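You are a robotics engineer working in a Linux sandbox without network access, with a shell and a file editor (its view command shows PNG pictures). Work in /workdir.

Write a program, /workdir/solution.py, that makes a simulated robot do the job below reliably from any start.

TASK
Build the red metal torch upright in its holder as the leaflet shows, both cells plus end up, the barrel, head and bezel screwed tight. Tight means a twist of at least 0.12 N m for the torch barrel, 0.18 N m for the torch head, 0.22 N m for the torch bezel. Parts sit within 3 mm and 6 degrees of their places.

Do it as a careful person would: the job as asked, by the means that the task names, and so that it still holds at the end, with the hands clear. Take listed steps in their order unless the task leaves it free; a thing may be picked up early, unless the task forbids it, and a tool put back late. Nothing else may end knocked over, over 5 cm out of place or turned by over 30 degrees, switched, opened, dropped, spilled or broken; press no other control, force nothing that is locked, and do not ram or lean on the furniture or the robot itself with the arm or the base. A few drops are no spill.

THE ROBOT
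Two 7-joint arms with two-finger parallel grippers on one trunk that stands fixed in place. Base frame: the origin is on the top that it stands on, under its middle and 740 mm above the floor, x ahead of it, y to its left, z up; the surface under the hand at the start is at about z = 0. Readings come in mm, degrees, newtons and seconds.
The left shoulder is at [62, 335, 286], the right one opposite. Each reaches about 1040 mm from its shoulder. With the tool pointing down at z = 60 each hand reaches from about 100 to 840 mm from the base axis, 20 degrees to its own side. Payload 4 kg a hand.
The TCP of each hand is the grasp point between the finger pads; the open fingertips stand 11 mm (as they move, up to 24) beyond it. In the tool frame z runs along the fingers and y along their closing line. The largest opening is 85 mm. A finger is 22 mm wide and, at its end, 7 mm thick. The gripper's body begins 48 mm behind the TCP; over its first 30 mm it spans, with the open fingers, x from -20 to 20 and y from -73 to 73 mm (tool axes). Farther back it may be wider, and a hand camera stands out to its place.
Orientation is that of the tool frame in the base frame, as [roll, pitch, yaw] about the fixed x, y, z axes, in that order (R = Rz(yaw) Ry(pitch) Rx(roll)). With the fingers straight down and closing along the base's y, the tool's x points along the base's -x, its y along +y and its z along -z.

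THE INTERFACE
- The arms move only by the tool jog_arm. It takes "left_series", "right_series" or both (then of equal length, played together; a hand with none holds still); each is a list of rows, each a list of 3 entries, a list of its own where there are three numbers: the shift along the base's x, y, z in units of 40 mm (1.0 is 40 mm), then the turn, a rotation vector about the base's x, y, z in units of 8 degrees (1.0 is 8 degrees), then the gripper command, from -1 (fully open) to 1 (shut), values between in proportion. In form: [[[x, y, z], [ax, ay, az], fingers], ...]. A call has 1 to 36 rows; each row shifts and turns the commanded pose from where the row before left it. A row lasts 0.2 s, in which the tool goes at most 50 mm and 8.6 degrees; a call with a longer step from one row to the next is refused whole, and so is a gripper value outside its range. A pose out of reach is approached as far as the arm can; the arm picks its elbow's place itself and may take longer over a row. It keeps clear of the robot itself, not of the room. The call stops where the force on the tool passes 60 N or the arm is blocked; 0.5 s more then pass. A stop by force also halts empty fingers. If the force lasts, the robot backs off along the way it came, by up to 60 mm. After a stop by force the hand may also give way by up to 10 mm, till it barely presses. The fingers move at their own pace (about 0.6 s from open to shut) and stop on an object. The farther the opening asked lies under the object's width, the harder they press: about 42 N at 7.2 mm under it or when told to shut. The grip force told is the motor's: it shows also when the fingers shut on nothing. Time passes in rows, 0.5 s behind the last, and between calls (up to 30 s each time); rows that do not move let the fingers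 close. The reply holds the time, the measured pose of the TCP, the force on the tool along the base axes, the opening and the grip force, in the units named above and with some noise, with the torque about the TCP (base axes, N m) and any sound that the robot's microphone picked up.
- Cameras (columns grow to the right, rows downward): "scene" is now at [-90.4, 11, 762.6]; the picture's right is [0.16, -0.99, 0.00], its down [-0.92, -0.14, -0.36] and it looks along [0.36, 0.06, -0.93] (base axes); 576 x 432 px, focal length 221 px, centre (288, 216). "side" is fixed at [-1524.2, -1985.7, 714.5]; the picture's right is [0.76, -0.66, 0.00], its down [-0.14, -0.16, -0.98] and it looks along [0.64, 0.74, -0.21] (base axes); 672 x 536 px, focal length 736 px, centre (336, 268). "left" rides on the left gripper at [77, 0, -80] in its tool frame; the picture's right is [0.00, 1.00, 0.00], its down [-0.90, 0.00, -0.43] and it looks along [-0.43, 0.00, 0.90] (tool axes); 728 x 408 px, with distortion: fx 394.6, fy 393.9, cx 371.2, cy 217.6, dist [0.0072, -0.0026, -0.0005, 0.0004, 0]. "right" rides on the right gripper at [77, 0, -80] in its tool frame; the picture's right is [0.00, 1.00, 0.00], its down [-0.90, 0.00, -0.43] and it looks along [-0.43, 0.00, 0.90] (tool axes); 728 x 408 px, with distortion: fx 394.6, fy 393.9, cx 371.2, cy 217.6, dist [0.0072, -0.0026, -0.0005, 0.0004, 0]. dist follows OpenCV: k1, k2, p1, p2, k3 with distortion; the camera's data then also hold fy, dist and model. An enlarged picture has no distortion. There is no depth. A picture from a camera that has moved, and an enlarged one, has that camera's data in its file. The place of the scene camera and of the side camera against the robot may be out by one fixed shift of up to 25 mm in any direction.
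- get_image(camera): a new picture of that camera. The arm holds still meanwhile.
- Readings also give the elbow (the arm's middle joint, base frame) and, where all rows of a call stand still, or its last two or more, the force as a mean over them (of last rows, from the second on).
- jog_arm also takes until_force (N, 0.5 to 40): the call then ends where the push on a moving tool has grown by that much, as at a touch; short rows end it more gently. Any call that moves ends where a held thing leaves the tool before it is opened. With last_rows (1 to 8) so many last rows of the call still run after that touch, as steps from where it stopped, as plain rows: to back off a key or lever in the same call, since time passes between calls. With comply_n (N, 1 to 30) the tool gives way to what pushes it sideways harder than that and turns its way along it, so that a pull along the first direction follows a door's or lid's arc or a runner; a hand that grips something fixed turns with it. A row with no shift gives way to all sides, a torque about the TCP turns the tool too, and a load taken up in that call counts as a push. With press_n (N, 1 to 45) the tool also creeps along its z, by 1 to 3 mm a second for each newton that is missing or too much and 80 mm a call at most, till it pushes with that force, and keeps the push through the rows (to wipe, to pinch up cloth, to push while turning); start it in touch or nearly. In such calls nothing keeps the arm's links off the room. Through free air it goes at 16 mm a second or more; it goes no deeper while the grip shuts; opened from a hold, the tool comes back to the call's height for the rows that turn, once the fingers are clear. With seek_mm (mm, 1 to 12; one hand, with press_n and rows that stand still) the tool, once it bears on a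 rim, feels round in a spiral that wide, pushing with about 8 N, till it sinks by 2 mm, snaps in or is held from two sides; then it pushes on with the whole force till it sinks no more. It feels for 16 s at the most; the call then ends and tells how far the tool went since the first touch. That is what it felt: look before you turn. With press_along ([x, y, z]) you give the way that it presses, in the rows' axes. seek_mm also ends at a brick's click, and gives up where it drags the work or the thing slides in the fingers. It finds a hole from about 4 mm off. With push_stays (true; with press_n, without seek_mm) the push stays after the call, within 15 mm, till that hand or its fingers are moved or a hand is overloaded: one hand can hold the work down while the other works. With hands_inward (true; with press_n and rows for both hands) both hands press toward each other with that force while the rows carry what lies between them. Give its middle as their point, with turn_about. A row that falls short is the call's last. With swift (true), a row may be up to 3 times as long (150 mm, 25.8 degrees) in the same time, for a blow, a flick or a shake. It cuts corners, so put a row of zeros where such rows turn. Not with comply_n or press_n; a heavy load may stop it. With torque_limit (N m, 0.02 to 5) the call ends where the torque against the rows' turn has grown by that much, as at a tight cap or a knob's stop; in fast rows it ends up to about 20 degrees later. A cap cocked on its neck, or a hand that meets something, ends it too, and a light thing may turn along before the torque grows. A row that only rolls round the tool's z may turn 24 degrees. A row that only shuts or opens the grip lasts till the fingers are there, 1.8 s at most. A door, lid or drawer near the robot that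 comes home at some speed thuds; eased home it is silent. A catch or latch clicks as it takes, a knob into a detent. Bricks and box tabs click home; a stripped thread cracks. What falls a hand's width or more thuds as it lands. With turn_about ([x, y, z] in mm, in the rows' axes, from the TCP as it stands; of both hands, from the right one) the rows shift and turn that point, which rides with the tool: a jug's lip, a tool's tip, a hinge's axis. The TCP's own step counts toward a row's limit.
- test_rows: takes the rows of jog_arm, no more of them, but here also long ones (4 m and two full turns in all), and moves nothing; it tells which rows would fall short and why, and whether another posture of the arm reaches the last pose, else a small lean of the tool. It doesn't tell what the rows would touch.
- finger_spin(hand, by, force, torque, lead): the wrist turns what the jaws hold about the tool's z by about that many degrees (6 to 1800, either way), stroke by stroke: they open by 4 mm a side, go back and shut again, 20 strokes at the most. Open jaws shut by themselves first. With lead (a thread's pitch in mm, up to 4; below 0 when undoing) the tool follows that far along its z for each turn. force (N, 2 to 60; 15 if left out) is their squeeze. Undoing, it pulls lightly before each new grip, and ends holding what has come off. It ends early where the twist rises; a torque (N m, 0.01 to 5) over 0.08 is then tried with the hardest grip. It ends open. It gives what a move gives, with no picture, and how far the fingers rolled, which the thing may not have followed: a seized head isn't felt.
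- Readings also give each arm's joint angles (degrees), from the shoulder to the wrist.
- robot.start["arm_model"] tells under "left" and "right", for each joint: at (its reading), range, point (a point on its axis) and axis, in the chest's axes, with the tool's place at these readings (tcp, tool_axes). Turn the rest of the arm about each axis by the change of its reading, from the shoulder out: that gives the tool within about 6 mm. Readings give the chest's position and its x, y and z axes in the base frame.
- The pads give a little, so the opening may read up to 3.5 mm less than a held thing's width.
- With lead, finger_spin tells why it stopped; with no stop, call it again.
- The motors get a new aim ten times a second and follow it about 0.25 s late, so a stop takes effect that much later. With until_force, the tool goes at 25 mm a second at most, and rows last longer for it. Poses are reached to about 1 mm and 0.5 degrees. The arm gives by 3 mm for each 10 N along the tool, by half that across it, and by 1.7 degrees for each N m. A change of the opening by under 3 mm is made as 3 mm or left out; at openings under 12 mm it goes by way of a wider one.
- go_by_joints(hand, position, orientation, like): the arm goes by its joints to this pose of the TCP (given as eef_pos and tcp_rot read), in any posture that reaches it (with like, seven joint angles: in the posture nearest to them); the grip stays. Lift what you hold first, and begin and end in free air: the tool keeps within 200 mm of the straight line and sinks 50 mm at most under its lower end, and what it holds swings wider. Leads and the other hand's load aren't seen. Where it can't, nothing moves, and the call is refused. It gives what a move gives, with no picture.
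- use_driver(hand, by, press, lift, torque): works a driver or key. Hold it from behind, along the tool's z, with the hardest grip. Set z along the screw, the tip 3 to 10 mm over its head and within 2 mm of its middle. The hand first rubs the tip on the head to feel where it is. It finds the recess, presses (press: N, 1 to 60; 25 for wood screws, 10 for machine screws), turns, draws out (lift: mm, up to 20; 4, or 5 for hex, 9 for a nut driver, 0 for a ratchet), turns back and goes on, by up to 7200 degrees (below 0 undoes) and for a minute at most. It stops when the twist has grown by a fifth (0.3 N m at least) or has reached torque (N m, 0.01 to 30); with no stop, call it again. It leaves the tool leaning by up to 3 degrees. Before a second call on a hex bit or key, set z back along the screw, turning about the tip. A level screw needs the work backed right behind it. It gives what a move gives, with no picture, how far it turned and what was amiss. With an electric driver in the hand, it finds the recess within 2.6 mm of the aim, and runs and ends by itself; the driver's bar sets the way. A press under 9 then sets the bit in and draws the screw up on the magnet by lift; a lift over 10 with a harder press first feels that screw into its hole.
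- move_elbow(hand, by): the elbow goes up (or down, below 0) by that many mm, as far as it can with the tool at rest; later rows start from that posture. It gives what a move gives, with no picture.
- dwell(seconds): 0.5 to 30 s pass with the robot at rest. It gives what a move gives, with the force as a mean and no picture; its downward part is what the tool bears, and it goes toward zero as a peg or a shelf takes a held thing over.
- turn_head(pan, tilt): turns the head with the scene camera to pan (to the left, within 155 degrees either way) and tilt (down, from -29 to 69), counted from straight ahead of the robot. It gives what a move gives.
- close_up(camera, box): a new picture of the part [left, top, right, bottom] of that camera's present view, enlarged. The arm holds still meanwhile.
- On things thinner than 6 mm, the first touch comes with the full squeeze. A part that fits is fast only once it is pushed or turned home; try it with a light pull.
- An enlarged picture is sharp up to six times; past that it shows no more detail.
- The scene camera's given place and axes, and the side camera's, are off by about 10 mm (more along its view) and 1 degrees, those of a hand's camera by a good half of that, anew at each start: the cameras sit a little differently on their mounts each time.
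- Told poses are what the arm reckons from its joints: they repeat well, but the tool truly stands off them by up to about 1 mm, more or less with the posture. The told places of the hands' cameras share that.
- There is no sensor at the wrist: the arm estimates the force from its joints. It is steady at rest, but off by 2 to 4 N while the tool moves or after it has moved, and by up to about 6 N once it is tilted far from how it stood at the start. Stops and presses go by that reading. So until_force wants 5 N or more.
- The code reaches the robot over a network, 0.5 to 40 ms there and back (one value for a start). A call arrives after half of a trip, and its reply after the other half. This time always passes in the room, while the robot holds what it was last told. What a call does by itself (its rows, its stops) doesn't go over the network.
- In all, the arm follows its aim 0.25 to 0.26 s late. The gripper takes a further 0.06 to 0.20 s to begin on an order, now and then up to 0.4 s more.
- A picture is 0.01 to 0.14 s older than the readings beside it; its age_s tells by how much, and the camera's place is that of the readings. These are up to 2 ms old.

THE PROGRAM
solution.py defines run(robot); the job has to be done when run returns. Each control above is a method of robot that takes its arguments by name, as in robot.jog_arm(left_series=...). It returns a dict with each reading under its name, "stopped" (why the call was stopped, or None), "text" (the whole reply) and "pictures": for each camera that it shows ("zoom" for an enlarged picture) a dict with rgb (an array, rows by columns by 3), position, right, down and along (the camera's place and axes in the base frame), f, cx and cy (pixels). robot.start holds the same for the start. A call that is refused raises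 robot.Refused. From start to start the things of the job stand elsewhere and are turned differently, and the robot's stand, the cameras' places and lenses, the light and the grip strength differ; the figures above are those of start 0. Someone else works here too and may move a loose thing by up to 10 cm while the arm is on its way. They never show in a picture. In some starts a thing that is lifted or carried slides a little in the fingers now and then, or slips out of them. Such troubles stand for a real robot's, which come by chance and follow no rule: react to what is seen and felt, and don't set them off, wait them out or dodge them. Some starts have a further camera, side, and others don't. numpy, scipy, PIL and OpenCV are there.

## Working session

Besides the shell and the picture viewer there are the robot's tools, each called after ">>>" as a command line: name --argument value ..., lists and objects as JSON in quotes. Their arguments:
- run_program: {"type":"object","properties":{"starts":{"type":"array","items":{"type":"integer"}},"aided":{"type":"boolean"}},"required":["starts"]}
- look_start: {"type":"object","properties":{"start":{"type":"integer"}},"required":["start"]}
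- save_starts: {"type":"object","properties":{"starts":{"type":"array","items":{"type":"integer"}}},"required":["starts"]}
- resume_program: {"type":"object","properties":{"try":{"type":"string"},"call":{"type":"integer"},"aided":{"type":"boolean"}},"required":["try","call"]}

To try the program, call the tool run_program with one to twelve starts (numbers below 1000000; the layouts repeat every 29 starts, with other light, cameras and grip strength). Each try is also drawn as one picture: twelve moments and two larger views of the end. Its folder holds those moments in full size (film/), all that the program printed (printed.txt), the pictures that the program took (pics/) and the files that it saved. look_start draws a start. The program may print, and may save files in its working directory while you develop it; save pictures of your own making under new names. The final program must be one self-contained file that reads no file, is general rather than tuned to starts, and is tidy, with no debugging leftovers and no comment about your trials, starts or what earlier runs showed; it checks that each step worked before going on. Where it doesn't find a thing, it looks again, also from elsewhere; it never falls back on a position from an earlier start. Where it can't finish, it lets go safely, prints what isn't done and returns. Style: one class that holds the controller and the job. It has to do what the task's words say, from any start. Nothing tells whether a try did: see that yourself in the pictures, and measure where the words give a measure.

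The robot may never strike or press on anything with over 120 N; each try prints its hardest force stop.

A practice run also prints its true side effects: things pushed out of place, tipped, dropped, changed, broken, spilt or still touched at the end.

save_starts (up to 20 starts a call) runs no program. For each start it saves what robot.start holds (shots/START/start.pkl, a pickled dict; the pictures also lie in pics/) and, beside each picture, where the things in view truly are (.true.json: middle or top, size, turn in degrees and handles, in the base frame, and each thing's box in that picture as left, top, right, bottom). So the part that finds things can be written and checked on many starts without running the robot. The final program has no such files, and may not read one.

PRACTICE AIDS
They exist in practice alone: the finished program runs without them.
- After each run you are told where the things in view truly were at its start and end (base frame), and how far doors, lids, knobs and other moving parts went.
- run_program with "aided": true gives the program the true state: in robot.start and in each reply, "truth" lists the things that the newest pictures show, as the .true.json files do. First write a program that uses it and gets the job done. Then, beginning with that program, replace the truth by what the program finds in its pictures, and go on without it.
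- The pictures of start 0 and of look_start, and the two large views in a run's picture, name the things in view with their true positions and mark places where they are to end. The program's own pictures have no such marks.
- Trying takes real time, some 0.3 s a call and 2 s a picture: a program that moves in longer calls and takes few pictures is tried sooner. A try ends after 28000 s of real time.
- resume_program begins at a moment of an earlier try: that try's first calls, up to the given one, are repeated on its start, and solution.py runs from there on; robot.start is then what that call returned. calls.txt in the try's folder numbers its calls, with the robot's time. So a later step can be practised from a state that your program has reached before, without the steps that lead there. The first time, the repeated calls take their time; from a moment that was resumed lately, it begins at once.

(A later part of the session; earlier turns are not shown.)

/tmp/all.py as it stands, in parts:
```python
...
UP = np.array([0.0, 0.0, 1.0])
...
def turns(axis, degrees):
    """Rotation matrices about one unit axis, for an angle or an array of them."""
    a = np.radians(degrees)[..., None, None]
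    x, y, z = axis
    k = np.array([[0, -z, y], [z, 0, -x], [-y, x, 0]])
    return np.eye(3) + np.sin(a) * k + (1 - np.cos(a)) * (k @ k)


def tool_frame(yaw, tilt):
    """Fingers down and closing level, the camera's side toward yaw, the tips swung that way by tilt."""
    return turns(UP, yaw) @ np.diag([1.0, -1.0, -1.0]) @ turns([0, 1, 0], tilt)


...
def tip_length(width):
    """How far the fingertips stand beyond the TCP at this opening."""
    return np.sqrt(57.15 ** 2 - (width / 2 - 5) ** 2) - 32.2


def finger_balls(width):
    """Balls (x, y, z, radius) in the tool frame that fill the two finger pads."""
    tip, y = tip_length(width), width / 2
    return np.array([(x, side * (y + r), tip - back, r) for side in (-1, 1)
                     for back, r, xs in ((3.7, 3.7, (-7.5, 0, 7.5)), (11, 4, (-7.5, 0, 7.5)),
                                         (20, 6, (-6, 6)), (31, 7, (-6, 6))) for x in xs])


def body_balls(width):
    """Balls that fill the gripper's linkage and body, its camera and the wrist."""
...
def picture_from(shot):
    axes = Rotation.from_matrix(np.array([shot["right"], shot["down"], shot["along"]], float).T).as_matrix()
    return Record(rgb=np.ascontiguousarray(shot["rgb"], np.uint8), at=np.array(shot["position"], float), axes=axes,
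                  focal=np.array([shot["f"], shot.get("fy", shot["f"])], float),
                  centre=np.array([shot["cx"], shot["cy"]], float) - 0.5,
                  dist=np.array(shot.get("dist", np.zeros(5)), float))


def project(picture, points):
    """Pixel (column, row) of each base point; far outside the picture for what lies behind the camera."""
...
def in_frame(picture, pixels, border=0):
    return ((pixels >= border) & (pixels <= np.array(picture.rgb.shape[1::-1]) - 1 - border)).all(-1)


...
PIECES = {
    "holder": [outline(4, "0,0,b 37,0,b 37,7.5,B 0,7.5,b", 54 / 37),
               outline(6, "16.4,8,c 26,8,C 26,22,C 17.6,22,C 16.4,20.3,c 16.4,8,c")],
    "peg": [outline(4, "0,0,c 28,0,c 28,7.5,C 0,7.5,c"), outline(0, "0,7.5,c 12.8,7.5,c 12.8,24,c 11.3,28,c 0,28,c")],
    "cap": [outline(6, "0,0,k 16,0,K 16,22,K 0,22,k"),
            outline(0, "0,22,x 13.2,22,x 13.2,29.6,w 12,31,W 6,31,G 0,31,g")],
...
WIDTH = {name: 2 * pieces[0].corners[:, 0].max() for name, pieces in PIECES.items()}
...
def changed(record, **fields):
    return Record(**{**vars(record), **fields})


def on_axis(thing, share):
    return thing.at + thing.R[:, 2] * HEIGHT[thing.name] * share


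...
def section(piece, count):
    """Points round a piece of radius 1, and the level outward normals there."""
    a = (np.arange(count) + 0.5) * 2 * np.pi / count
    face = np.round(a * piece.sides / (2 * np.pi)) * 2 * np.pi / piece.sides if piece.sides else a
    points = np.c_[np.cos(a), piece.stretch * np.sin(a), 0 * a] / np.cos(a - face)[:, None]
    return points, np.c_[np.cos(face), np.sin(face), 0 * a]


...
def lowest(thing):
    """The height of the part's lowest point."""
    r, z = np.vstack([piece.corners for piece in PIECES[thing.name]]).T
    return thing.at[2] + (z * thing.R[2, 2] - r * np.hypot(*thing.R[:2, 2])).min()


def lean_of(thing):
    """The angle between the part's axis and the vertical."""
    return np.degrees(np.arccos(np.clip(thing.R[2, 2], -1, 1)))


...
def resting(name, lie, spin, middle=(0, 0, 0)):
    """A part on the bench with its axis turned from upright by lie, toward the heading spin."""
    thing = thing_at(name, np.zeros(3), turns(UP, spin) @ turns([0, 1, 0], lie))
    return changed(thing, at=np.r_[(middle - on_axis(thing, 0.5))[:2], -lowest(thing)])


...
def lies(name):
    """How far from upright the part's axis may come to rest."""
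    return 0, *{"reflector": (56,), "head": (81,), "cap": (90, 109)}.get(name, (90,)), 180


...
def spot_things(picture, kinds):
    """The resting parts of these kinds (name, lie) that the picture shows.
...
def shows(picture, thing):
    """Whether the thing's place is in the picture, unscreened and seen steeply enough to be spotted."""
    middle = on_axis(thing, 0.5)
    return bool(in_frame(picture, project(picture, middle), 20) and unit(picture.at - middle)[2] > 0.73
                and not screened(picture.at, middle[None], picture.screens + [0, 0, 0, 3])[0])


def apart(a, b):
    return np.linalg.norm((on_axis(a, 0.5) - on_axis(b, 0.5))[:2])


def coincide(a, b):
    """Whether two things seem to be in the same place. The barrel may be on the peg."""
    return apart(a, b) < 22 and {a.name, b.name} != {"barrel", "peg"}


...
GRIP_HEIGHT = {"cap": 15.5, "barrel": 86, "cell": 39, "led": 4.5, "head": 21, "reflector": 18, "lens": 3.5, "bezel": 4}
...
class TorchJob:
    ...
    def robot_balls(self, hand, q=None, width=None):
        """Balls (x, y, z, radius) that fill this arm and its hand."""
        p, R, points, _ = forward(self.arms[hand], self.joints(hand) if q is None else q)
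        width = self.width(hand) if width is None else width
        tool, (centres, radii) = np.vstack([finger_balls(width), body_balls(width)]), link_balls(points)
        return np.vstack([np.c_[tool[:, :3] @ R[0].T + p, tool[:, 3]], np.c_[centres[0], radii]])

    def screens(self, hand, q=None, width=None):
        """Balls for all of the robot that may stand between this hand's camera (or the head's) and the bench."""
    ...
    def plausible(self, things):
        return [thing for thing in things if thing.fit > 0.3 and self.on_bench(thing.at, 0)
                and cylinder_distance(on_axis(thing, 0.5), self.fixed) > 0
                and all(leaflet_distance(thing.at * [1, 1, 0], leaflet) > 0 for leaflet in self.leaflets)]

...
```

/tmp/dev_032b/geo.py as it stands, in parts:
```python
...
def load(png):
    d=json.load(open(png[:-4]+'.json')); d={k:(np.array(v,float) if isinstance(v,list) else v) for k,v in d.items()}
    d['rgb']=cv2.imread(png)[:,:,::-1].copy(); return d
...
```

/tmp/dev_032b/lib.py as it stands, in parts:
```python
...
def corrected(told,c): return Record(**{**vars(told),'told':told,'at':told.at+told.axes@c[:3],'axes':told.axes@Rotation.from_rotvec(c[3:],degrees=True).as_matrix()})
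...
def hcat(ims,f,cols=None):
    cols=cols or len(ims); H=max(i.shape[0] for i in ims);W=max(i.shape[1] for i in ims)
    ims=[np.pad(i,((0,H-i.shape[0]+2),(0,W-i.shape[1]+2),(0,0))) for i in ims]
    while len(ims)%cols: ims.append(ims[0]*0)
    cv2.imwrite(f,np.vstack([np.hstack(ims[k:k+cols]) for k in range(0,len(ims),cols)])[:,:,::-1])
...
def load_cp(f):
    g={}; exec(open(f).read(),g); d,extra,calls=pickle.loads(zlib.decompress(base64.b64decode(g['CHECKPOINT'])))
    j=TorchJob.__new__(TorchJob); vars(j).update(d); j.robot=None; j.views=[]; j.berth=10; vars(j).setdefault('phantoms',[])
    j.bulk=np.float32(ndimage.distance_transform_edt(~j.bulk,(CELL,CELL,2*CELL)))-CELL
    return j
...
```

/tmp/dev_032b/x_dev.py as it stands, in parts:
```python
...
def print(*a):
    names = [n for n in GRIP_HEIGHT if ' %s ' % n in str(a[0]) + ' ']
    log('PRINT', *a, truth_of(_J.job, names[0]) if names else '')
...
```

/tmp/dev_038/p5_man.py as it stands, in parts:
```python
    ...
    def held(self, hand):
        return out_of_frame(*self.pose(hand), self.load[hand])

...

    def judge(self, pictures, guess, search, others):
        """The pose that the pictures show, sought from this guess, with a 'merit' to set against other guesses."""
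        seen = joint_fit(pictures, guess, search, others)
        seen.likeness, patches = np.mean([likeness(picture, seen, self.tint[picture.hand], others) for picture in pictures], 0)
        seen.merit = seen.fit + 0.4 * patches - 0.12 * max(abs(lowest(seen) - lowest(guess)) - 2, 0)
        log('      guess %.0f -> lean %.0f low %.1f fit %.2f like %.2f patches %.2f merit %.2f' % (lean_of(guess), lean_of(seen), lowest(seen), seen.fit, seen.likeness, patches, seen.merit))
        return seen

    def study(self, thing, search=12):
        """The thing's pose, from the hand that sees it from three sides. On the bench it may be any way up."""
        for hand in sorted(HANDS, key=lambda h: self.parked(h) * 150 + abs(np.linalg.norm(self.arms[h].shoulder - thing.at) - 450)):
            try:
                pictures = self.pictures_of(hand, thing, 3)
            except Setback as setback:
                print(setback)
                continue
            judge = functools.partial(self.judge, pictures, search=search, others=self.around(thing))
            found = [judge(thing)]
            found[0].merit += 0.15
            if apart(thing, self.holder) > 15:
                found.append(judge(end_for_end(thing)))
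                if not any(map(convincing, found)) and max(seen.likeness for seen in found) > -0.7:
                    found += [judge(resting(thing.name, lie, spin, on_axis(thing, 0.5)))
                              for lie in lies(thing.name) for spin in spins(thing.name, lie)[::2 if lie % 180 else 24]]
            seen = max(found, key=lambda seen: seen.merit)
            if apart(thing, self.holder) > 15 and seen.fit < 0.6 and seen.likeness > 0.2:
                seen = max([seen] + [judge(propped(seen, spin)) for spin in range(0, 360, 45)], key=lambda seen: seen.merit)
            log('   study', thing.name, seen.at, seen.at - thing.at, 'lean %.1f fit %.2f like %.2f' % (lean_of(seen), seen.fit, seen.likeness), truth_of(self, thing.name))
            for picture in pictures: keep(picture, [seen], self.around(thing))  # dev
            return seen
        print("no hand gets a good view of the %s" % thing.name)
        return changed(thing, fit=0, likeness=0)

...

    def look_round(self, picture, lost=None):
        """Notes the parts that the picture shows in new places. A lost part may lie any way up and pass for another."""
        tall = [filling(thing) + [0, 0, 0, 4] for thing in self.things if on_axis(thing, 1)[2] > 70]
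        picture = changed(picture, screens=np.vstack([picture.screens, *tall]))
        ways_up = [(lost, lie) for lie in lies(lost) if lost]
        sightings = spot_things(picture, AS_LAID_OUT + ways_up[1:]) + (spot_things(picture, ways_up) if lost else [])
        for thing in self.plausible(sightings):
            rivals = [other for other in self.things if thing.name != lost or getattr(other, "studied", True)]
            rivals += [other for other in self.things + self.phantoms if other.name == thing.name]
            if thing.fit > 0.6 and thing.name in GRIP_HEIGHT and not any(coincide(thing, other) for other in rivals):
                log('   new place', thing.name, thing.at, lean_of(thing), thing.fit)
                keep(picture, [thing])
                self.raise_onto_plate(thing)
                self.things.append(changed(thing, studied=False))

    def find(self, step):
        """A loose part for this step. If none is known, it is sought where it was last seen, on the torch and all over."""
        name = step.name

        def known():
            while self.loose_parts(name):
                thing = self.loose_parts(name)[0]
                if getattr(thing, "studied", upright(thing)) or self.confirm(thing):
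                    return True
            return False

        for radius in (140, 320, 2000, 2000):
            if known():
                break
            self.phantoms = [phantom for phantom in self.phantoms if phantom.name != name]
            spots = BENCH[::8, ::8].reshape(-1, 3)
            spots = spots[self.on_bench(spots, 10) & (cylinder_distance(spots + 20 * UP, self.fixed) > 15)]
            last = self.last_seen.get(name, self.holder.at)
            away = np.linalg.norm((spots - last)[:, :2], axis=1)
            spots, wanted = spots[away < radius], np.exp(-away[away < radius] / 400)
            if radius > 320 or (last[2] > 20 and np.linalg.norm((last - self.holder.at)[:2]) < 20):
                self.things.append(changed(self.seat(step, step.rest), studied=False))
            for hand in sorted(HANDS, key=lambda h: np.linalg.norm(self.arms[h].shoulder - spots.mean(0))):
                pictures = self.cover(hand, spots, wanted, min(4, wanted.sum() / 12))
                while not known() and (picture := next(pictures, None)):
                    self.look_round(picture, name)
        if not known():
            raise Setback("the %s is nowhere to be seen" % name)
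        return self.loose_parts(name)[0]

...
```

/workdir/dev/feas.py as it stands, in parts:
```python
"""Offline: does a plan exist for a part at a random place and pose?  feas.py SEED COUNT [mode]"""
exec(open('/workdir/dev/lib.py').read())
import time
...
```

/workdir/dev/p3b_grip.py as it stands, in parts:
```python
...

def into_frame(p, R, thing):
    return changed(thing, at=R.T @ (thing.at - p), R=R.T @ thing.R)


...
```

View /tmp/a.png

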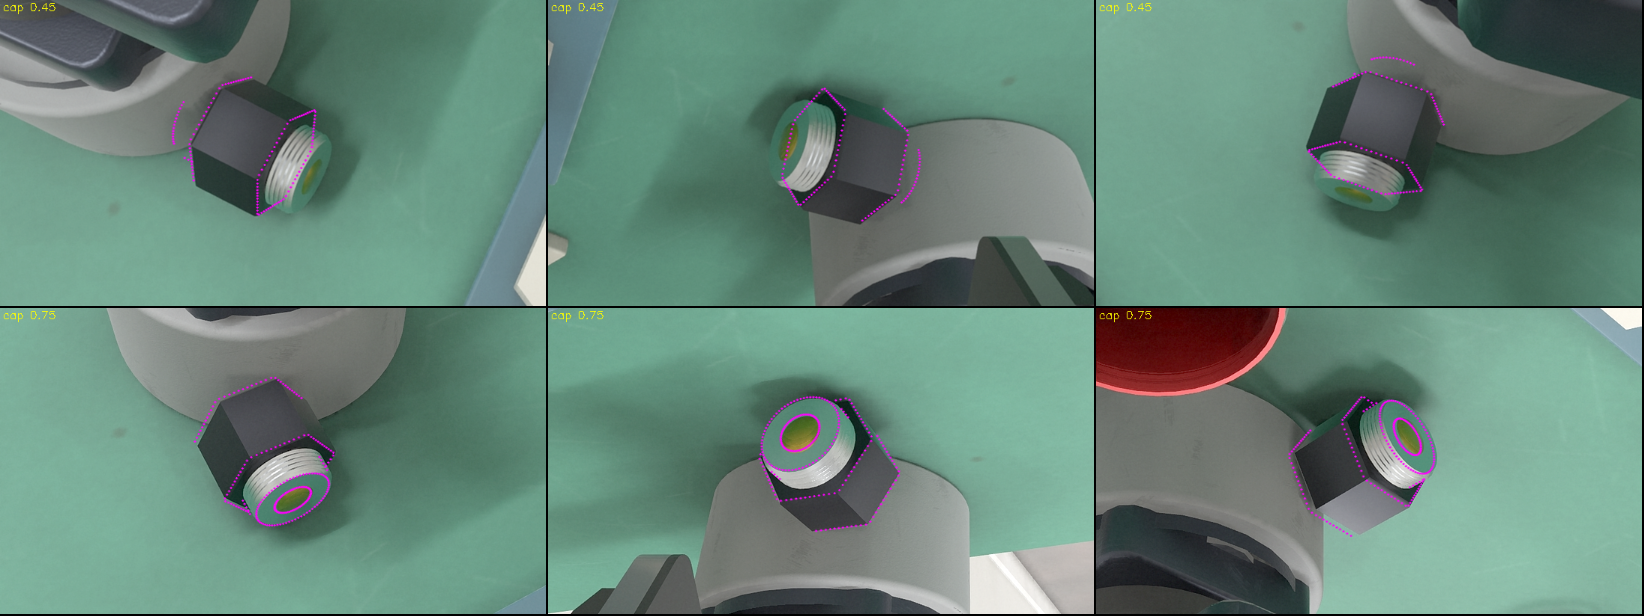

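```bash
cd /workdir; cat dev/x_dev.py; cat dev/x_run.py; cat dev/x_trial.py; grep -n "keep(\|log(" dev/p5_man.py | cut -c1-200; ls runs/038_start148/pics | head -8; cat runs/038_start148/pics/$(ls runs/038_start148/pics | grep json | sed -n 40p)
```

```text
# ---- dev hooks
import pickle as _pk, time as _tm, traceback as _tb, zlib as _zl, base64 as _b64
np.set_printoptions(precision=2, suppress=True, linewidth=170)
_LOG = open('log.txt', 'w'); _J = Record(job=None, calls=0, kept=0)
def log(*a):
    _LOG.write('[%d %.0f] ' % (_J.calls, _J.job.state['clock'] if _J.job else 0) + ' '.join(('%.2f' % x if isinstance(x, float) else str(x)) for x in a) + '\n'); _LOG.flush()
_print = print
def print(*a):
    names = [n for n in GRIP_HEIGHT if ' %s ' % n in str(a[0]) + ' ']
    log('PRINT', *a, truth_of(_J.job, names[0]) if names else '')
def dump(name, obj):
    _pk.dump(obj, open(name + '.pkl', 'wb'))
def keep(picture, things, tag=()):
    _J.kept += 1
    dump('k%03d' % _J.kept, (picture, things, _J.calls, tag))
_call = TorchJob.call
def _counted(self, control, **a):
    _J.job = self; _J.calls += 1
    r = _call(self, control, **a); _J.reply = r
    if 'truth' in r: _J.truth = r['truth']
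    odd = [l for l in r['text'].split('\n') if ('sound' in l or 'heard' in l or ('stopped' in l and 'as much as was asked' not in l))]
    if odd: log('!!', control, odd)
    return r
TorchJob.call = _counted
def checkpoint(j, label, **extra):
    d = {k: v for k, v in vars(j).items() if k not in ('robot', 'views', 'last')}
    if j.bulk is None: return
    d['bulk'] = j.bulk <= -CELL; d['state'] = {k: v for k, v in j.state.items() if k != 'pictures'}
    d['lens'] = {h: changed(l, rgb=0 * l.rgb) for h, l in j.lens.items()}
    open('cp_%s.txt' % label, 'w').write('CHECKPOINT = %r\n' % _b64.b64encode(_zl.compress(_pk.dumps((d, extra, _J.calls)))))
    log('checkpoint', label)
def restore(robot):
    d, extra, _J.calls = _pk.loads(_zl.decompress(_b64.b64decode(CHECKPOINT)))
    j = TorchJob.__new__(TorchJob); vars(j).update(d); j.robot = robot; j.views = []; _J.job = j; j.berth = 10; vars(j).setdefault('phantoms', [])
    j.bulk = np.float32(ndimage.distance_transform_edt(~j.bulk, (CELL, CELL, 2 * CELL))) - CELL
    return j, Record(**extra)
SHORT={'barrel peg':'peg','led holder':'led','round cell':'cell','round lens':'lens','tail cap':'cap','torch barrel':'barrel','torch bezel':'bezel','torch head':'head','wide reflector':'reflector','holder':'holder'}
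def from_truth(t):
    n=SHORT[t['name']]; c=np.array(t['centre'],float); R=turns(UP,t.get('yaw',0)+(30 if n=='cap' else 0))
    if t.get('tilt',0)>45:
        R=R@turns([0,1,0],t['tilt']); return Record(name=n,at=c-HEIGHT[n]/2*R[:,2],R=R)
    return Record(name=n,at=c*[1,1,0]+UP*t['foot_top_z'][0],R=R)
def rd(j, h):
    s = j.state
    return 'p %s F %s T %s w %.1f g %.1f' % (np.array(s[h + '_eef_pos']), np.array(s[h + '_wrist_force']), np.array(s[h + '_ft_torque']), s[h + '_grip_width'], s[h + '_grasp_force'])
def note(r):
    return r['stopped'], [l for l in r['text'].split('\n') if not l.startswith(('left_', 'right_', 'chest', 'head', 'clock'))]
def truth_of(j, name):
    if 'truth' not in j.robot.start: return ''
    j.call('get_image', camera='scene')
    return [(t['centre'][:2], t['foot_top_z'][0], t['yaw'], t['tilt']) for t in _J.truth if SHORT.get(t['name']) == name]
def stack_truth(j):
    if 'truth' not in j.robot.start or j.stack[-1].turned < 940: return ''
    j.call('get_image', camera='scene')
    return [(SHORT[t['name']], t['foot_top_z'][0], t['yaw'], t['tilt']) for t in _J.truth if SHORT.get(t['name']) in ('cap', 'barrel', 'head', 'bezel') and t['foot_top_z'][0] > 5]

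def thread_truth(j, part):
    if 'truth' not in j.robot.start or 0 < part.turned < 1030: return ''
    j.call('get_image', camera='scene')
    T = {SHORT[t['name']]: t['yaw'] for t in _J.truth if SHORT.get(t['name']) in ('cap', 'barrel', 'head', 'bezel') and t['foot_top_z'][0] > 5}
    first = vars(_J).setdefault('first', {}); out = []
    for a, b in (('barrel', 'cap'), ('head', 'barrel'), ('bezel', 'head')):
        if a in T and b in T:
            if a == part.name and not part.turned: first[a] = T[a] - T[b]
            if a in first: out.append('%+d' % ((first[a] - T[a] + T[b] + 180) % 360 - 180))
    return '/'.join(out)
def run(robot):
    try:
        if 'CHECKPOINT' in globals():
            j = restore(robot)[0]
        else:
            j = TorchJob(robot)
        j.work(); j.withdraw()
        _print("Not done: " + ", ".join(j.to_do()) if j.to_do() else "The torch is built."); log('END', j.to_do())
    except Exception:
        log(_tb.format_exc())

_STARTS = {1: [434.1, 152.2, 311.1], 4: [463.3, 422.6, 309.0], 5: [375.3, -26.5, 270.7], 6: [285.3, 360.5, 344.0]}
_SCENES = {1: [('down', 'reflector'), ('down', 'cap')], 4: [('down', 'bezel'), ('down', 'head')], 5: [], 6: []}
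_grips_on = grips_on; _ONLY = [None]
def grips_on(thing):
    G = _grips_on(thing)
    if _ONLY[0] is thing: G = [g for g in G if (g.roll if _ONLY[1] == 'end' else g.lean and not g.roll)]
    return G
def _carry(j, thing, plan):
    log('plan', thing.name, plan.hand, vars(plan.grip), 'to', lean_of(plan.goal), plan.goal.at, 'berth', j.berth)
    j.take(thing, plan); j.put_on_bench(plan.hand, plan.goal, plan.puts); log('now', truth_of(j, thing.name))
def _tries(j, n, f):
    for _ in range(n):
        try:
            j.free_hands(); j.berth = 10
            if f(): return True
        except Setback as s: print(s)
def _scene(j, kind, name):
    step = next(s for s in STEPS if s.name == name); seat = j.seat(step, step.let_go)
    def spill():
        thing = j.find(step)
        if kind in ('base', 'mast'):
            j.berth = 2
            c, r = ((60, 330), 48) if kind == 'base' else ((0, 0), 54)
            for gap in (6, 10, 14, 20):
                goals = [resting(name, 0, 0, np.r_[c, 0] + (r + gap + RADIUS[name]) * turns(UP, a)[:, 0]) for a in (-110, -90, -60, 60, 90)]
                plan = j.plan_carry(thing, [g for g in goals if cylinder_distance(g.at + 5 * UP, j.solids()) > 30])
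                if plan: log('gap', gap); _carry(j, thing, plan); j.things[0].studied = False; return True
            return True
        if lean_of(thing) > (150 if kind == 'down' else 45): return True
        for lie in (180, 160, 140, 120, 105, 90) if kind == 'down' else (90,):
            plan = j.plan_carry(thing, [resting(name, lie, spin, place) for place in j.free_places(thing, 55)[:2] for spin in range(0, 360, 60)]) if lie - lean_of(thing) < 112 else None
            if plan: _carry(j, thing, plan); j.things[0].studied = False; return False
        log('no spill plan'); return True
    log('SCENE', kind, name); _tries(j, 5, spill); log('SPILT', truth_of(j, name))
    moves = [0]
    def recover():
        thing = j.find(step)
        if upright(thing) and moves[0]: return True
        if kind in ('end', 'lean') and not moves[0]: _ONLY[:] = thing, kind
        for j.berth in BERTHS:
            plan = j.plan_halfway(thing, seat, j.stack)
            if plan: break
        if not plan: log('no plan'); return True
        _carry(j, thing, plan); moves[0] += 1; j.things[0].studied = False
    log('RESULT', kind, name, _tries(j, 7, recover), truth_of(j, name))
def run(robot):
    try:
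        j = TorchJob(robot); j.begin(); j.find_holder()
        for kind, name in _SCENES[min(_STARTS, key=lambda s: np.linalg.norm(np.array(_STARTS[s]) - robot.start['left_eef_pos']))]:
            _scene(j, kind, name); checkpoint(j, '%d' % _J.calls)
        j.withdraw()
    except Exception:
        log(_tb.format_exc())
40:        log('   measure', thing.name, seen.at - thing.at, 'lean %.1f fit %.2f like %.2f' % (lean_of(seen), seen.fit, seen.likeness))
41:        keep(picture, [seen], others)
49:        log('      guess %.0f -> lean %.0f low %.1f fit %.2f like %.2f patches %.2f merit %.2f' % (lean_of(guess), lean_of(seen), lowest(seen), seen.fit, seen.likeness, patches, seen.merit))
71:            log('   study', thing.name, seen.at, seen.at - thing.at, 'lean %.1f fit %.2f like %.2f' % (lean_of(seen), seen.fit, seen.likeness), truth_of(self, thing.name))
72:            for picture in pictures: keep(picture, [seen], self.around(thing))  # dev
108:                log('   new place', thing.name, thing.at, lean_of(thing), thing.fit)
109:                keep(picture, [thing])
000_left.json
000_left.png
000_right.json
000_right.png
000_scene.json
000_scene.png
000_side.json
000_side.png
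{"position": [269.8, 130.6, 504.8], "right": [-0.097, -0.9953, -0.0038], "down": [-0.9617, 0.0927, 0.2578], "along": [-0.2562, 0.0286, -0.9662], "f": 394.6, "cx": 371.2, "cy": 217.6, "fy": 393.9, "dist": [0.0072, -0.0026, -0.0005, 0.0004, 0], "model": "radial", "age_s": 0.048}
```

```bash
cd /workdir; for d in runs/02[5-9]_* runs/03*_*; do if grep -q "Not done" $d/printed.txt $d/log.txt 2>/dev/null; then echo "$d: $(grep PRINT $d/log.txt | sed 's/.*PRINT //' | cut -c1-60 | sort | uniq -c | sort -rn | head -2 | tr '\n' '|')"; fi; done
```

```text
runs/028_start65:      13 no hand can take the barrel to its place [([185.0, 405.0], 0|
runs/028_start66:       4 the left arm was stopped: stopped (left hand): the held thin|      2 the right arm was stopped: stopped (right hand): the held th|
runs/029_start61:      17 the left arm reaches none of the poses |     16 the right arm reaches none of the poses |
runs/029_start79:      15 the fingers met something on their way to the lens [([249.0,|      2 the right arm was stopped: stopped (right hand): the held th|
runs/030_start87:      13 no hand can take the head to its place [([-2.0, -77.0], -10.|      4 there is less room round the cell than it seemed [([84.0, 19|
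runs/031_start89:      16 the head is not seen in its place [([128.0, 312.0], -10.0, 1|
runs/032_start113:      14 no hand can take the reflector to its place [([215.0, 10.0],|      4 the left arm was stopped: stopped (left hand): the held thin|
runs/032_start115:      13 no hand can take the cell to its place [([9.0, 274.0], 0.0, |      1 there is less room round the barrel than it seemed [([198.0,|
runs/037_start137:       4 the head is nowhere to be seen [([110.0, 87.0], -3.0, 111.0,|      3 go_by_joints was refused: it found no way there; nothing mov|
runs/037_start139:       1 the cell has slid in the fingers [([176.0, -329.0], 39.0, 18|      1 the barrel is not where it was [([219.0, -70.0], 0.0, 44.0, |
runs/038_start148:       5 the cap is nowhere to be seen [([64.0, -29.0], 0.0, 87.0, 90|      2 the left arm was stopped: stopped (left hand): the held thin|
```

```bash
cd /workdir; cat > /tmp/t.py <<'E'
exec(open('/workdir/dev/lib.py').read())
import json
j=load_cp('/workdir/runs/038_start148/cp_79.txt')
def load_pic(j,f):
    d=json.load(open(f)); hand='left' if 'left' in f else 'right'
    d['rgb']=cv2.imread(f[:-4]+'png')[:,:,::-1]; told=picture_from(d)
    L=j.lens[hand]; R=told.axes@L.axes.T; p=told.at-R@L.at
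    tool=np.delete(np.vstack([finger_balls(85),body_balls(85)]),len(finger_balls(0)),0)
    fx=j.screens(hand); nfix=len(fx)-2*len(j.robot_balls(hand))+1
    told=changed(told,hand=hand,screens=np.vstack([fx[:nfix],np.c_[tool[:,:3]@R.T+p,tool[:,3]]]))
    return j.corrected(changed(told,told=told))
cap=resting('cap',90,0,np.array([62,-28.5,0]))
ims=[];n=0
for f in sorted(glob.glob('/workdir/runs/038_start148/pics/*.json'))[20:140]:
    if 'scene' in f or 'zoom' in f or 'side' in f: continue
    p=load_pic(j,f)
    if p.at[2]<380: continue
    n+=1
    if not in_frame(p,project(p,on_axis(cap,.5)),10): continue
    S=[t for t in spot_things(p,[('cap',l) for l in lies('cap')]) if apart(t,cap)<30]
    print(f[-15:],p.at,shows(p,cap),[(round(lean_of(t)),round(t.fit,2),t.at[:2]) for t in S])
    u=project(p,on_axis(cap,.5)); ims.append(cv2.warpAffine(p.rgb,np.c_[2*np.eye(2),100-2*u],(200,200)))
print(n)
hcat(ims[:24],'/tmp/a.png',8)
E
python3 /tmp/t.py
```

```text
/1011_left.json [191.2  -74.94 505.88] True [(90, np.float64(0.35), array([ 48.41, -21.62]))]
1035_right.json [ 273.74 -378.37  507.75] True [(90, np.float64(0.45), array([ 63.48, -30.52]))]
1038_right.json [272.47 129.7  501.57] True [(90, np.float64(0.35), array([52.83, -3.61])), (109, np.float64(0.14), array([ 66.33, -10.16]))]
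1048_right.json [366.52  90.81 516.44] True [(109, np.float64(0.33), array([55.65,  2.34]))]
1051_right.json [ 268.1  -293.95  509.1 ] False [(109, np.float64(0.28), array([ 44.53, -31.34]))]
1056_right.json [412.88 -15.6  479.33] True [(109, np.float64(0.34), array([ 63.47, -12.85]))]
1060_right.json [-33.35 -77.31 488.37] False []
/1070_left.json [388.6  162.97 489.59] False []
/1073_left.json [112.57 -40.11 506.49] False [(90, np.float64(0.21), array([ 49.61, -29.57]))]
1095_right.json [ 256.66 -222.57  484.38] True [(109, np.float64(0.45), array([ 48.62, -29.13]))]
1097_right.json [ 105.75 -197.3   434.29] True [(90, np.float64(0.61), array([ 45.97, -28.03]))]
/117_right.json [331.46 135.78 489.79] True [(109, np.float64(0.34), array([53.56,  2.05]))]
/119_right.json [289.66 107.07 510.74] True [(109, np.float64(0.34), array([58.1 ,  3.71]))]
/121_right.json [ 19.97 -15.39 436.14] False []
s/130_left.json [ 218.8  -127.88  478.88] True [(109, np.float64(0.45), array([ 49.28, -28.35]))]
s/143_left.json [199.68 115.95 467.15] True []
/150_right.json [204.93  32.71 493.  ] True [(90, np.float64(0.21), array([ 48.91, -18.68]))]
/152_right.json [158.65 -61.35 495.97] True [(109, np.float64(0.32), array([ 47.02, -29.02]))]
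/154_right.json [ 155.72 -135.64  497.33] True [(109, np.float64(0.46), array([ 45.73, -29.84]))]
/156_right.json [190.98 -27.01 509.46] True [(109, np.float64(0.31), array([ 48.55, -22.05]))]
s/163_left.json [324.68 -83.74 488.44] True [(109, np.float64(0.38), array([ 49.58, -25.91])), (180, np.float64(0.18), array([61.24, -2.18]))]
s/165_left.json [137.02 108.59 484.13] False []
s/167_left.json [  93.55 -151.07  514.78] True [(109, np.float64(0.4), array([ 50.2, -25.3]))]
/183_right.json [ 309.02 -177.    456.06] True [(109, np.float64(0.45), array([ 45.32, -30.78]))]
/185_right.json [410.37  36.14 478.82] False [(109, np.float64(0.2), array([ 63.47, -16.31]))]
/194_right.json [ 18.09 147.2  517.08] False []
/208_right.json [ -9.58 -30.36 512.14] False []
/219_right.json [ 48.45 123.14 455.73] False []
s/230_left.json [380.88 202.07 514.91] True [(109, np.float64(0.32), array([56.64,  7.75]))]
s/233_left.json [ 251.45 -137.9   514.64] True [(109, np.float64(0.47), array([ 49.61, -21.91])), (180, np.float64(0.21), array([ 57.81, -10.54]))]
s/236_left.json [274.66 286.65 494.27] True [(109, np.float64(0.32), array([56.73,  0.9 ]))]
/258_right.json [313.03  60.38 516.6 ] True [(90, np.float64(0.31), array([55.12, -3.66]))]
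/270_right.json [183.97 120.26 437.72] False []
/279_right.json [ -34.42 -146.24  512.09] True [(109, np.float64(0.17), array([ 45.41, -32.39]))]
/282_right.json [308.53  88.04 504.46] True [(90, np.float64(0.31), array([57.7 ,  1.02]))]
s/297_left.json [123.18 -61.52 507.05] True [(109, np.float64(0.2), array([ 48.7 , -23.01]))]
/315_right.json [137.29 132.07 510.12] False []
/318_right.json [ 402.67 -207.11  488.4 ] True [(109, np.float64(0.35), array([ 48.49, -37.66]))]
/321_right.json [  33.01 -150.39  439.53] True [(90, np.float64(0.36), array([ 46.02, -29.93]))]
s/329_left.json [ 228.09 -131.99  461.12] True [(109, np.float64(0.4), array([ 49.44, -24.24]))]
64
```

View /tmp/a.png

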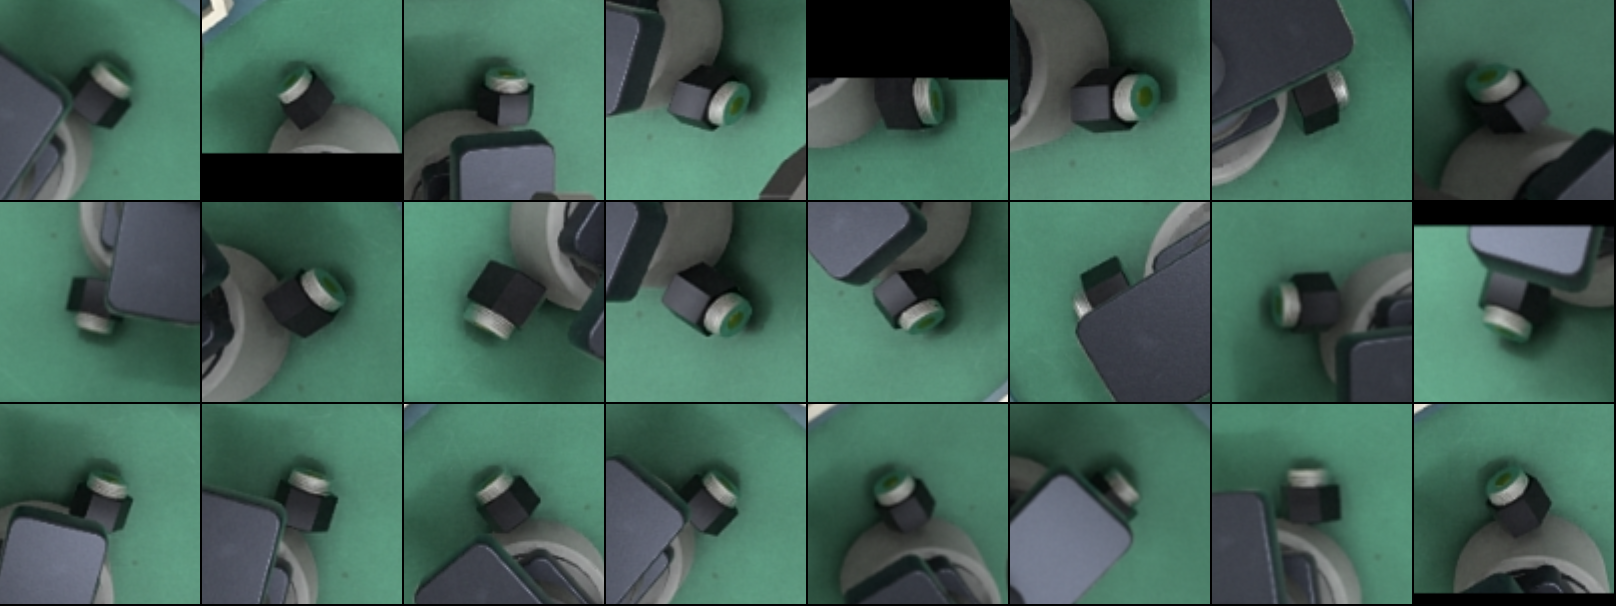

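```bash
cd /workdir; cat >> dev/lib.py <<'E'
import json
def load_pic(j,f):
    d=json.load(open(f)); hand='left' if 'left' in f else 'right'
    d['rgb']=cv2.imread(f[:-4]+'png')[:,:,::-1]; told=picture_from(d)
    L=j.lens[hand]; R=told.axes@L.axes.T; p=told.at-R@L.at
    tool=np.delete(np.vstack([finger_balls(85),body_balls(85)]),len(finger_balls(0)),0)
    fx=j.screens(hand); nfix=len(fx)-2*len(j.robot_balls(hand))+1
    told=changed(told,hand=hand,screens=np.vstack([fx[:nfix],np.c_[tool[:,:3]@R.T+p,tool[:,3]]]))
    return j.corrected(changed(told,told=told))
E
cat > /tmp/t.py <<'E'
exec(open('/workdir/dev/lib.py').read())
from multiprocessing import Pool
j=load_cp('/workdir/runs/038_start148/cp_79.txt')
cap=resting('cap',90,0,np.array([62,-28.5,0]))
P=[]
for f in sorted(glob.glob('/workdir/runs/038_start148/pics/*.json'),key=lambda f:int(f.split('/')[-1].split('_')[0]))[40:140]:
    if 'scene' in f or 'zoom' in f or 'side' in f: continue
    p=load_pic(j,f)
    if p.at[2]>380: P.append(p)
P=P[:30]
def f(name):
    S=[t for p in P for t in j.plausible(spot_things(p,[(name,l) for l in lies(name)])) if not any(coincide(t,o) for o in j.things+[cap])]
    out=[]
    for th in (0.6,0.45,0.38,0.3):
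        K=[]
        for t in S:
            if t.fit>th and not any(coincide(t,o) for o in K): K.append(t)
        out.append(len(K))
    return name,out,[t.at[:2].round().tolist() for t in K][:12]
print(len(P))
with Pool(4) as pool:
    for r in pool.map(f,list(GRIP_HEIGHT)): print(r)
E
time python3 /tmp/t.py; nproc
```

```text
30
('cap', [1, 1, 2, 4], [[588.0, 195.0], [518.0, -489.0], [57.0, 8.0], [352.0, -289.0]])
('barrel', [0, 0, 0, 1], [[214.0, -913.0]])
('cell', [4, 9, 15, 20], [[207.0, 31.0], [203.0, -72.0], [171.0, 80.0], [143.0, 82.0], [156.0, 35.0], [379.0, -224.0], [136.0, -64.0], [396.0, -527.0], [396.0, -902.0], [399.0, -626.0], [396.0, -710.0], [396.0, -821.0]])
('led', [7, 7, 7, 8], [[174.0, 81.0], [141.0, 89.0], [191.0, 277.0], [255.0, 255.0], [182.0, 110.0], [151.0, 125.0], [234.0, 244.0], [481.0, 224.0]])
('head', [0, 0, 0, 0], [])
('reflector', [11, 17, 23, 29], [[381.0, -228.0], [191.0, 115.0], [137.0, 76.0], [173.0, 70.0], [-53.0, -195.0], [-53.0, 256.0], [-60.0, 124.0], [370.0, -79.0], [426.0, 234.0], [402.0, 207.0], [139.0, -810.0], [499.0, -373.0]])
('lens', [0, 2, 7, 11], [[367.0, -186.0], [147.0, 74.0], [170.0, 81.0], [190.0, 98.0], [94.0, 287.0], [141.0, 103.0], [395.0, -533.0], [474.0, -354.0], [368.0, -104.0], [160.0, 14.0], [190.0, 14.0]])
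('bezel', [3, 7, 9, 9], [[170.0, 134.0], [121.0, 139.0], [187.0, 154.0], [109.0, 123.0], [195.0, 122.0], [130.0, 69.0], [141.0, 113.0], [246.0, -883.0], [290.0, -882.0]])
2
real	0m52.915s
user	1m37.999s
sys	0m2.682s
```

```bash
cd /workdir; python3 - <<'E'
import re
def sub(f,a,b):
    s=open(f).read(); assert s.count(a)==1,(f,a,s.count(a)); open(f,'w').write(s.replace(a,b))
sub('dev/p3b_grip.py','''def into_frame(p, R, thing):''','''def skin(thing):
    """Points all over the part's surface."""
    rings = [r * section(piece, 24)[0] + z * UP for piece in PIECES[thing.name]
             for a, b in zip(piece.corners, piece.corners[1:])
             for r, z in np.linspace(a, b, int(np.linalg.norm(b - a) / 5) + 1, endpoint=False)]
    return np.vstack(rings) @ thing.R.T + thing.at


def pinches(thing, rng, count=3000):
    """Random tool poses with the fingertips a little past the part's axis, the squarest first, and the width to be held."""
    tilt, lean = rng.uniform(-45, 65, count), rng.uniform(-25, 25, count)
    R = tool_frame(rng.uniform(-180, 180, count), tilt) @ turns([1, 0, 0], lean)
    tips = on_axis(thing, rng.uniform(0.15, 0.85, (count, 1))) + 5 * R[:, :, 2] + rng.uniform(-6, 6, (count, 1)) * R[:, :, 0]
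    x, y, z = np.moveaxis(np.float32(skin(thing) - tips[:, None]) @ np.float32(R), -1, 0)
    between = (np.abs(x) < 13) & (z < 2)
    low, high = np.where(between, y, 42).min(1), np.where(between, y, -42).max(1)
    tips, width = tips + (low + high)[:, None] / 2 * R[:, :, 1], high - low
    floor = tips[:, 2] - 11 * np.abs(R[:, 2, 0]) - (width / 2 + 13) * np.abs(R[:, 2, 1]) - lowest(thing)
    order = np.argsort(np.abs(width - WIDTH[thing.name]) + np.abs(tilt) / 10 + np.abs(lean) / 5)
    order = order[((floor > 2) & (width > 15) & (width < 65))[order]]
    return tips[order] - tip_length(width[order, None] - 2) * R[order, :, 2], R[order], width[order]


def into_frame(p, R, thing):''')
s=open('dev/p5_man.py').read()
print(s[s.index('    def judge'):s.index('    def study')])
print(s[s.index('    def look_round'):s.index('    def find(')])
E
grep -n "def plan_move" -A 16 dev/p5_man.py; grep -n "def make_room" -A 22 dev/p6_job.py; grep -n "def view_load" -A 14 dev/p6_job.py
```

```text
    def judge(self, pictures, guess, search, others):
        """The pose that the pictures show, sought from this guess, with a 'merit' to set against other guesses."""
        seen = joint_fit(pictures, guess, search, others)
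        seen.likeness, patches = np.mean([likeness(picture, seen, self.tint[picture.hand], others) for picture in pictures], 0)
        seen.merit = seen.fit + 0.4 * patches - 0.12 * max(abs(lowest(seen) - lowest(guess)) - 2, 0)
        log('      guess %.0f -> lean %.0f low %.1f fit %.2f like %.2f patches %.2f merit %.2f' % (lean_of(guess), lean_of(seen), lowest(seen), seen.fit, seen.likeness, patches, seen.merit))
        return seen


    def look_round(self, picture, lost=None):
        """Notes the parts that the picture shows in new places. A lost part may lie any way up and pass for another."""
        tall = [filling(thing) + [0, 0, 0, 4] for thing in self.things if on_axis(thing, 1)[2] > 70]
        picture = changed(picture, screens=np.vstack([picture.screens, *tall]))
        ways_up = [(lost, lie) for lie in lies(lost) if lost]
        sightings = spot_things(picture, AS_LAID_OUT + ways_up[1:]) + (spot_things(picture, ways_up) if lost else [])
        for thing in self.plausible(sightings):
            rivals = [other for other in self.things if thing.name != lost or getattr(other, "studied", True)]
            rivals += [other for other in self.things + self.phantoms if other.name == thing.name]
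            if thing.fit > 0.6 and thing.name in GRIP_HEIGHT and not any(coincide(thing, other) for other in rivals):
                log('   new place', thing.name, thing.at, lean_of(thing), thing.fit)
                keep(picture, [thing])
                self.raise_onto_plate(thing)
                self.things.append(changed(thing, studied=False))


243:    def plan_move(self, thing, seat):
244-        """The next carry on the thing's way to its seat."""
245-        for berth in BERTHS:
246-            self.berth = berth
247-            plan = self.plan_carry(thing, [seat], self.stack) if upright(thing) else None
248-            plan = plan or self.plan_halfway(thing, seat, self.stack)
249-            if plan:
250-                return plan
251-        self.berth = BERTHS[0]
252-        return None
253-
326:    def make_room(self, thing):
327-        """Clears a loose part that stands near this one or near the holder out of the way."""
328-        def gap(other):
329-            return min(apart(other, thing), apart(other, self.holder))
330-
331-        near = [other for name in GRIP_HEIGHT for other in self.loose_parts(name) if other is not thing]
332-        for other in sorted((other for other in near if gap(other) < 130), key=gap):
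333-            if not self.confirm(other):
334-                return
335-            places = [resting(other.name, 0, 0, place) for place in self.free_places(other, RADIUS[other.name] + 25)]
336-            plan = self.plan_carry(other, [place for place in places if gap(place) > 130])
337-            if plan:
338-                self.take(other, plan)
339-                return self.put_on_bench(plan.hand, plan.goal, plan.puts)
340-        thing.studied = False
341-        raise Setback("no hand can take the %s to its place" % thing.name)
342-
343-    def advance(self, step):
344-        """Brings the step's part one move nearer to its place, and adds it to the torch once it is seen there."""
345-        thing, seat = self.find(step), self.seat(step, step.let_go)
346-        if not sits_at(thing, self.seat(step, step.rest)):
347-            if step.name == "led" and apart(thing, seat) < 4 and abs(thing.at[2] - seat.at[2]) < 3.5 and upright(thing):
348-                return self.press_level(thing)
82:    def view_load(self, hand, expected, search):
83-        """The held part in the tool's frame as the camera shows it, sought that far from its expected pose."""
84-        p, R = self.pose(hand)
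85-        seen = out_of_frame(p, R, expected)
86-        picture = self.snap(hand, on_axis(seen, 0.7), min(span(seen.name), 60) + 8)
87-        for reach in (search, 0):
88-            seen = fit_edges(picture, seen, [1.5, 0.7, 1.5, 0.3, 1.5, 0.3], reach, R)
89-        keep(picture, [seen])
90-        seen = into_frame(p, R, seen)
91-        log('   in hand', seen.at - expected.at, Rotation.from_matrix(seen.R @ expected.R.T).as_rotvec(degrees=True), 'fit %.2f' % seen.fit, self.width(hand))
92-        return seen
93-
94-    def slid(self, hand):
95-        """Whether the held part has slid in the fingers since it was gripped."""
96-        load = self.load[hand]
```

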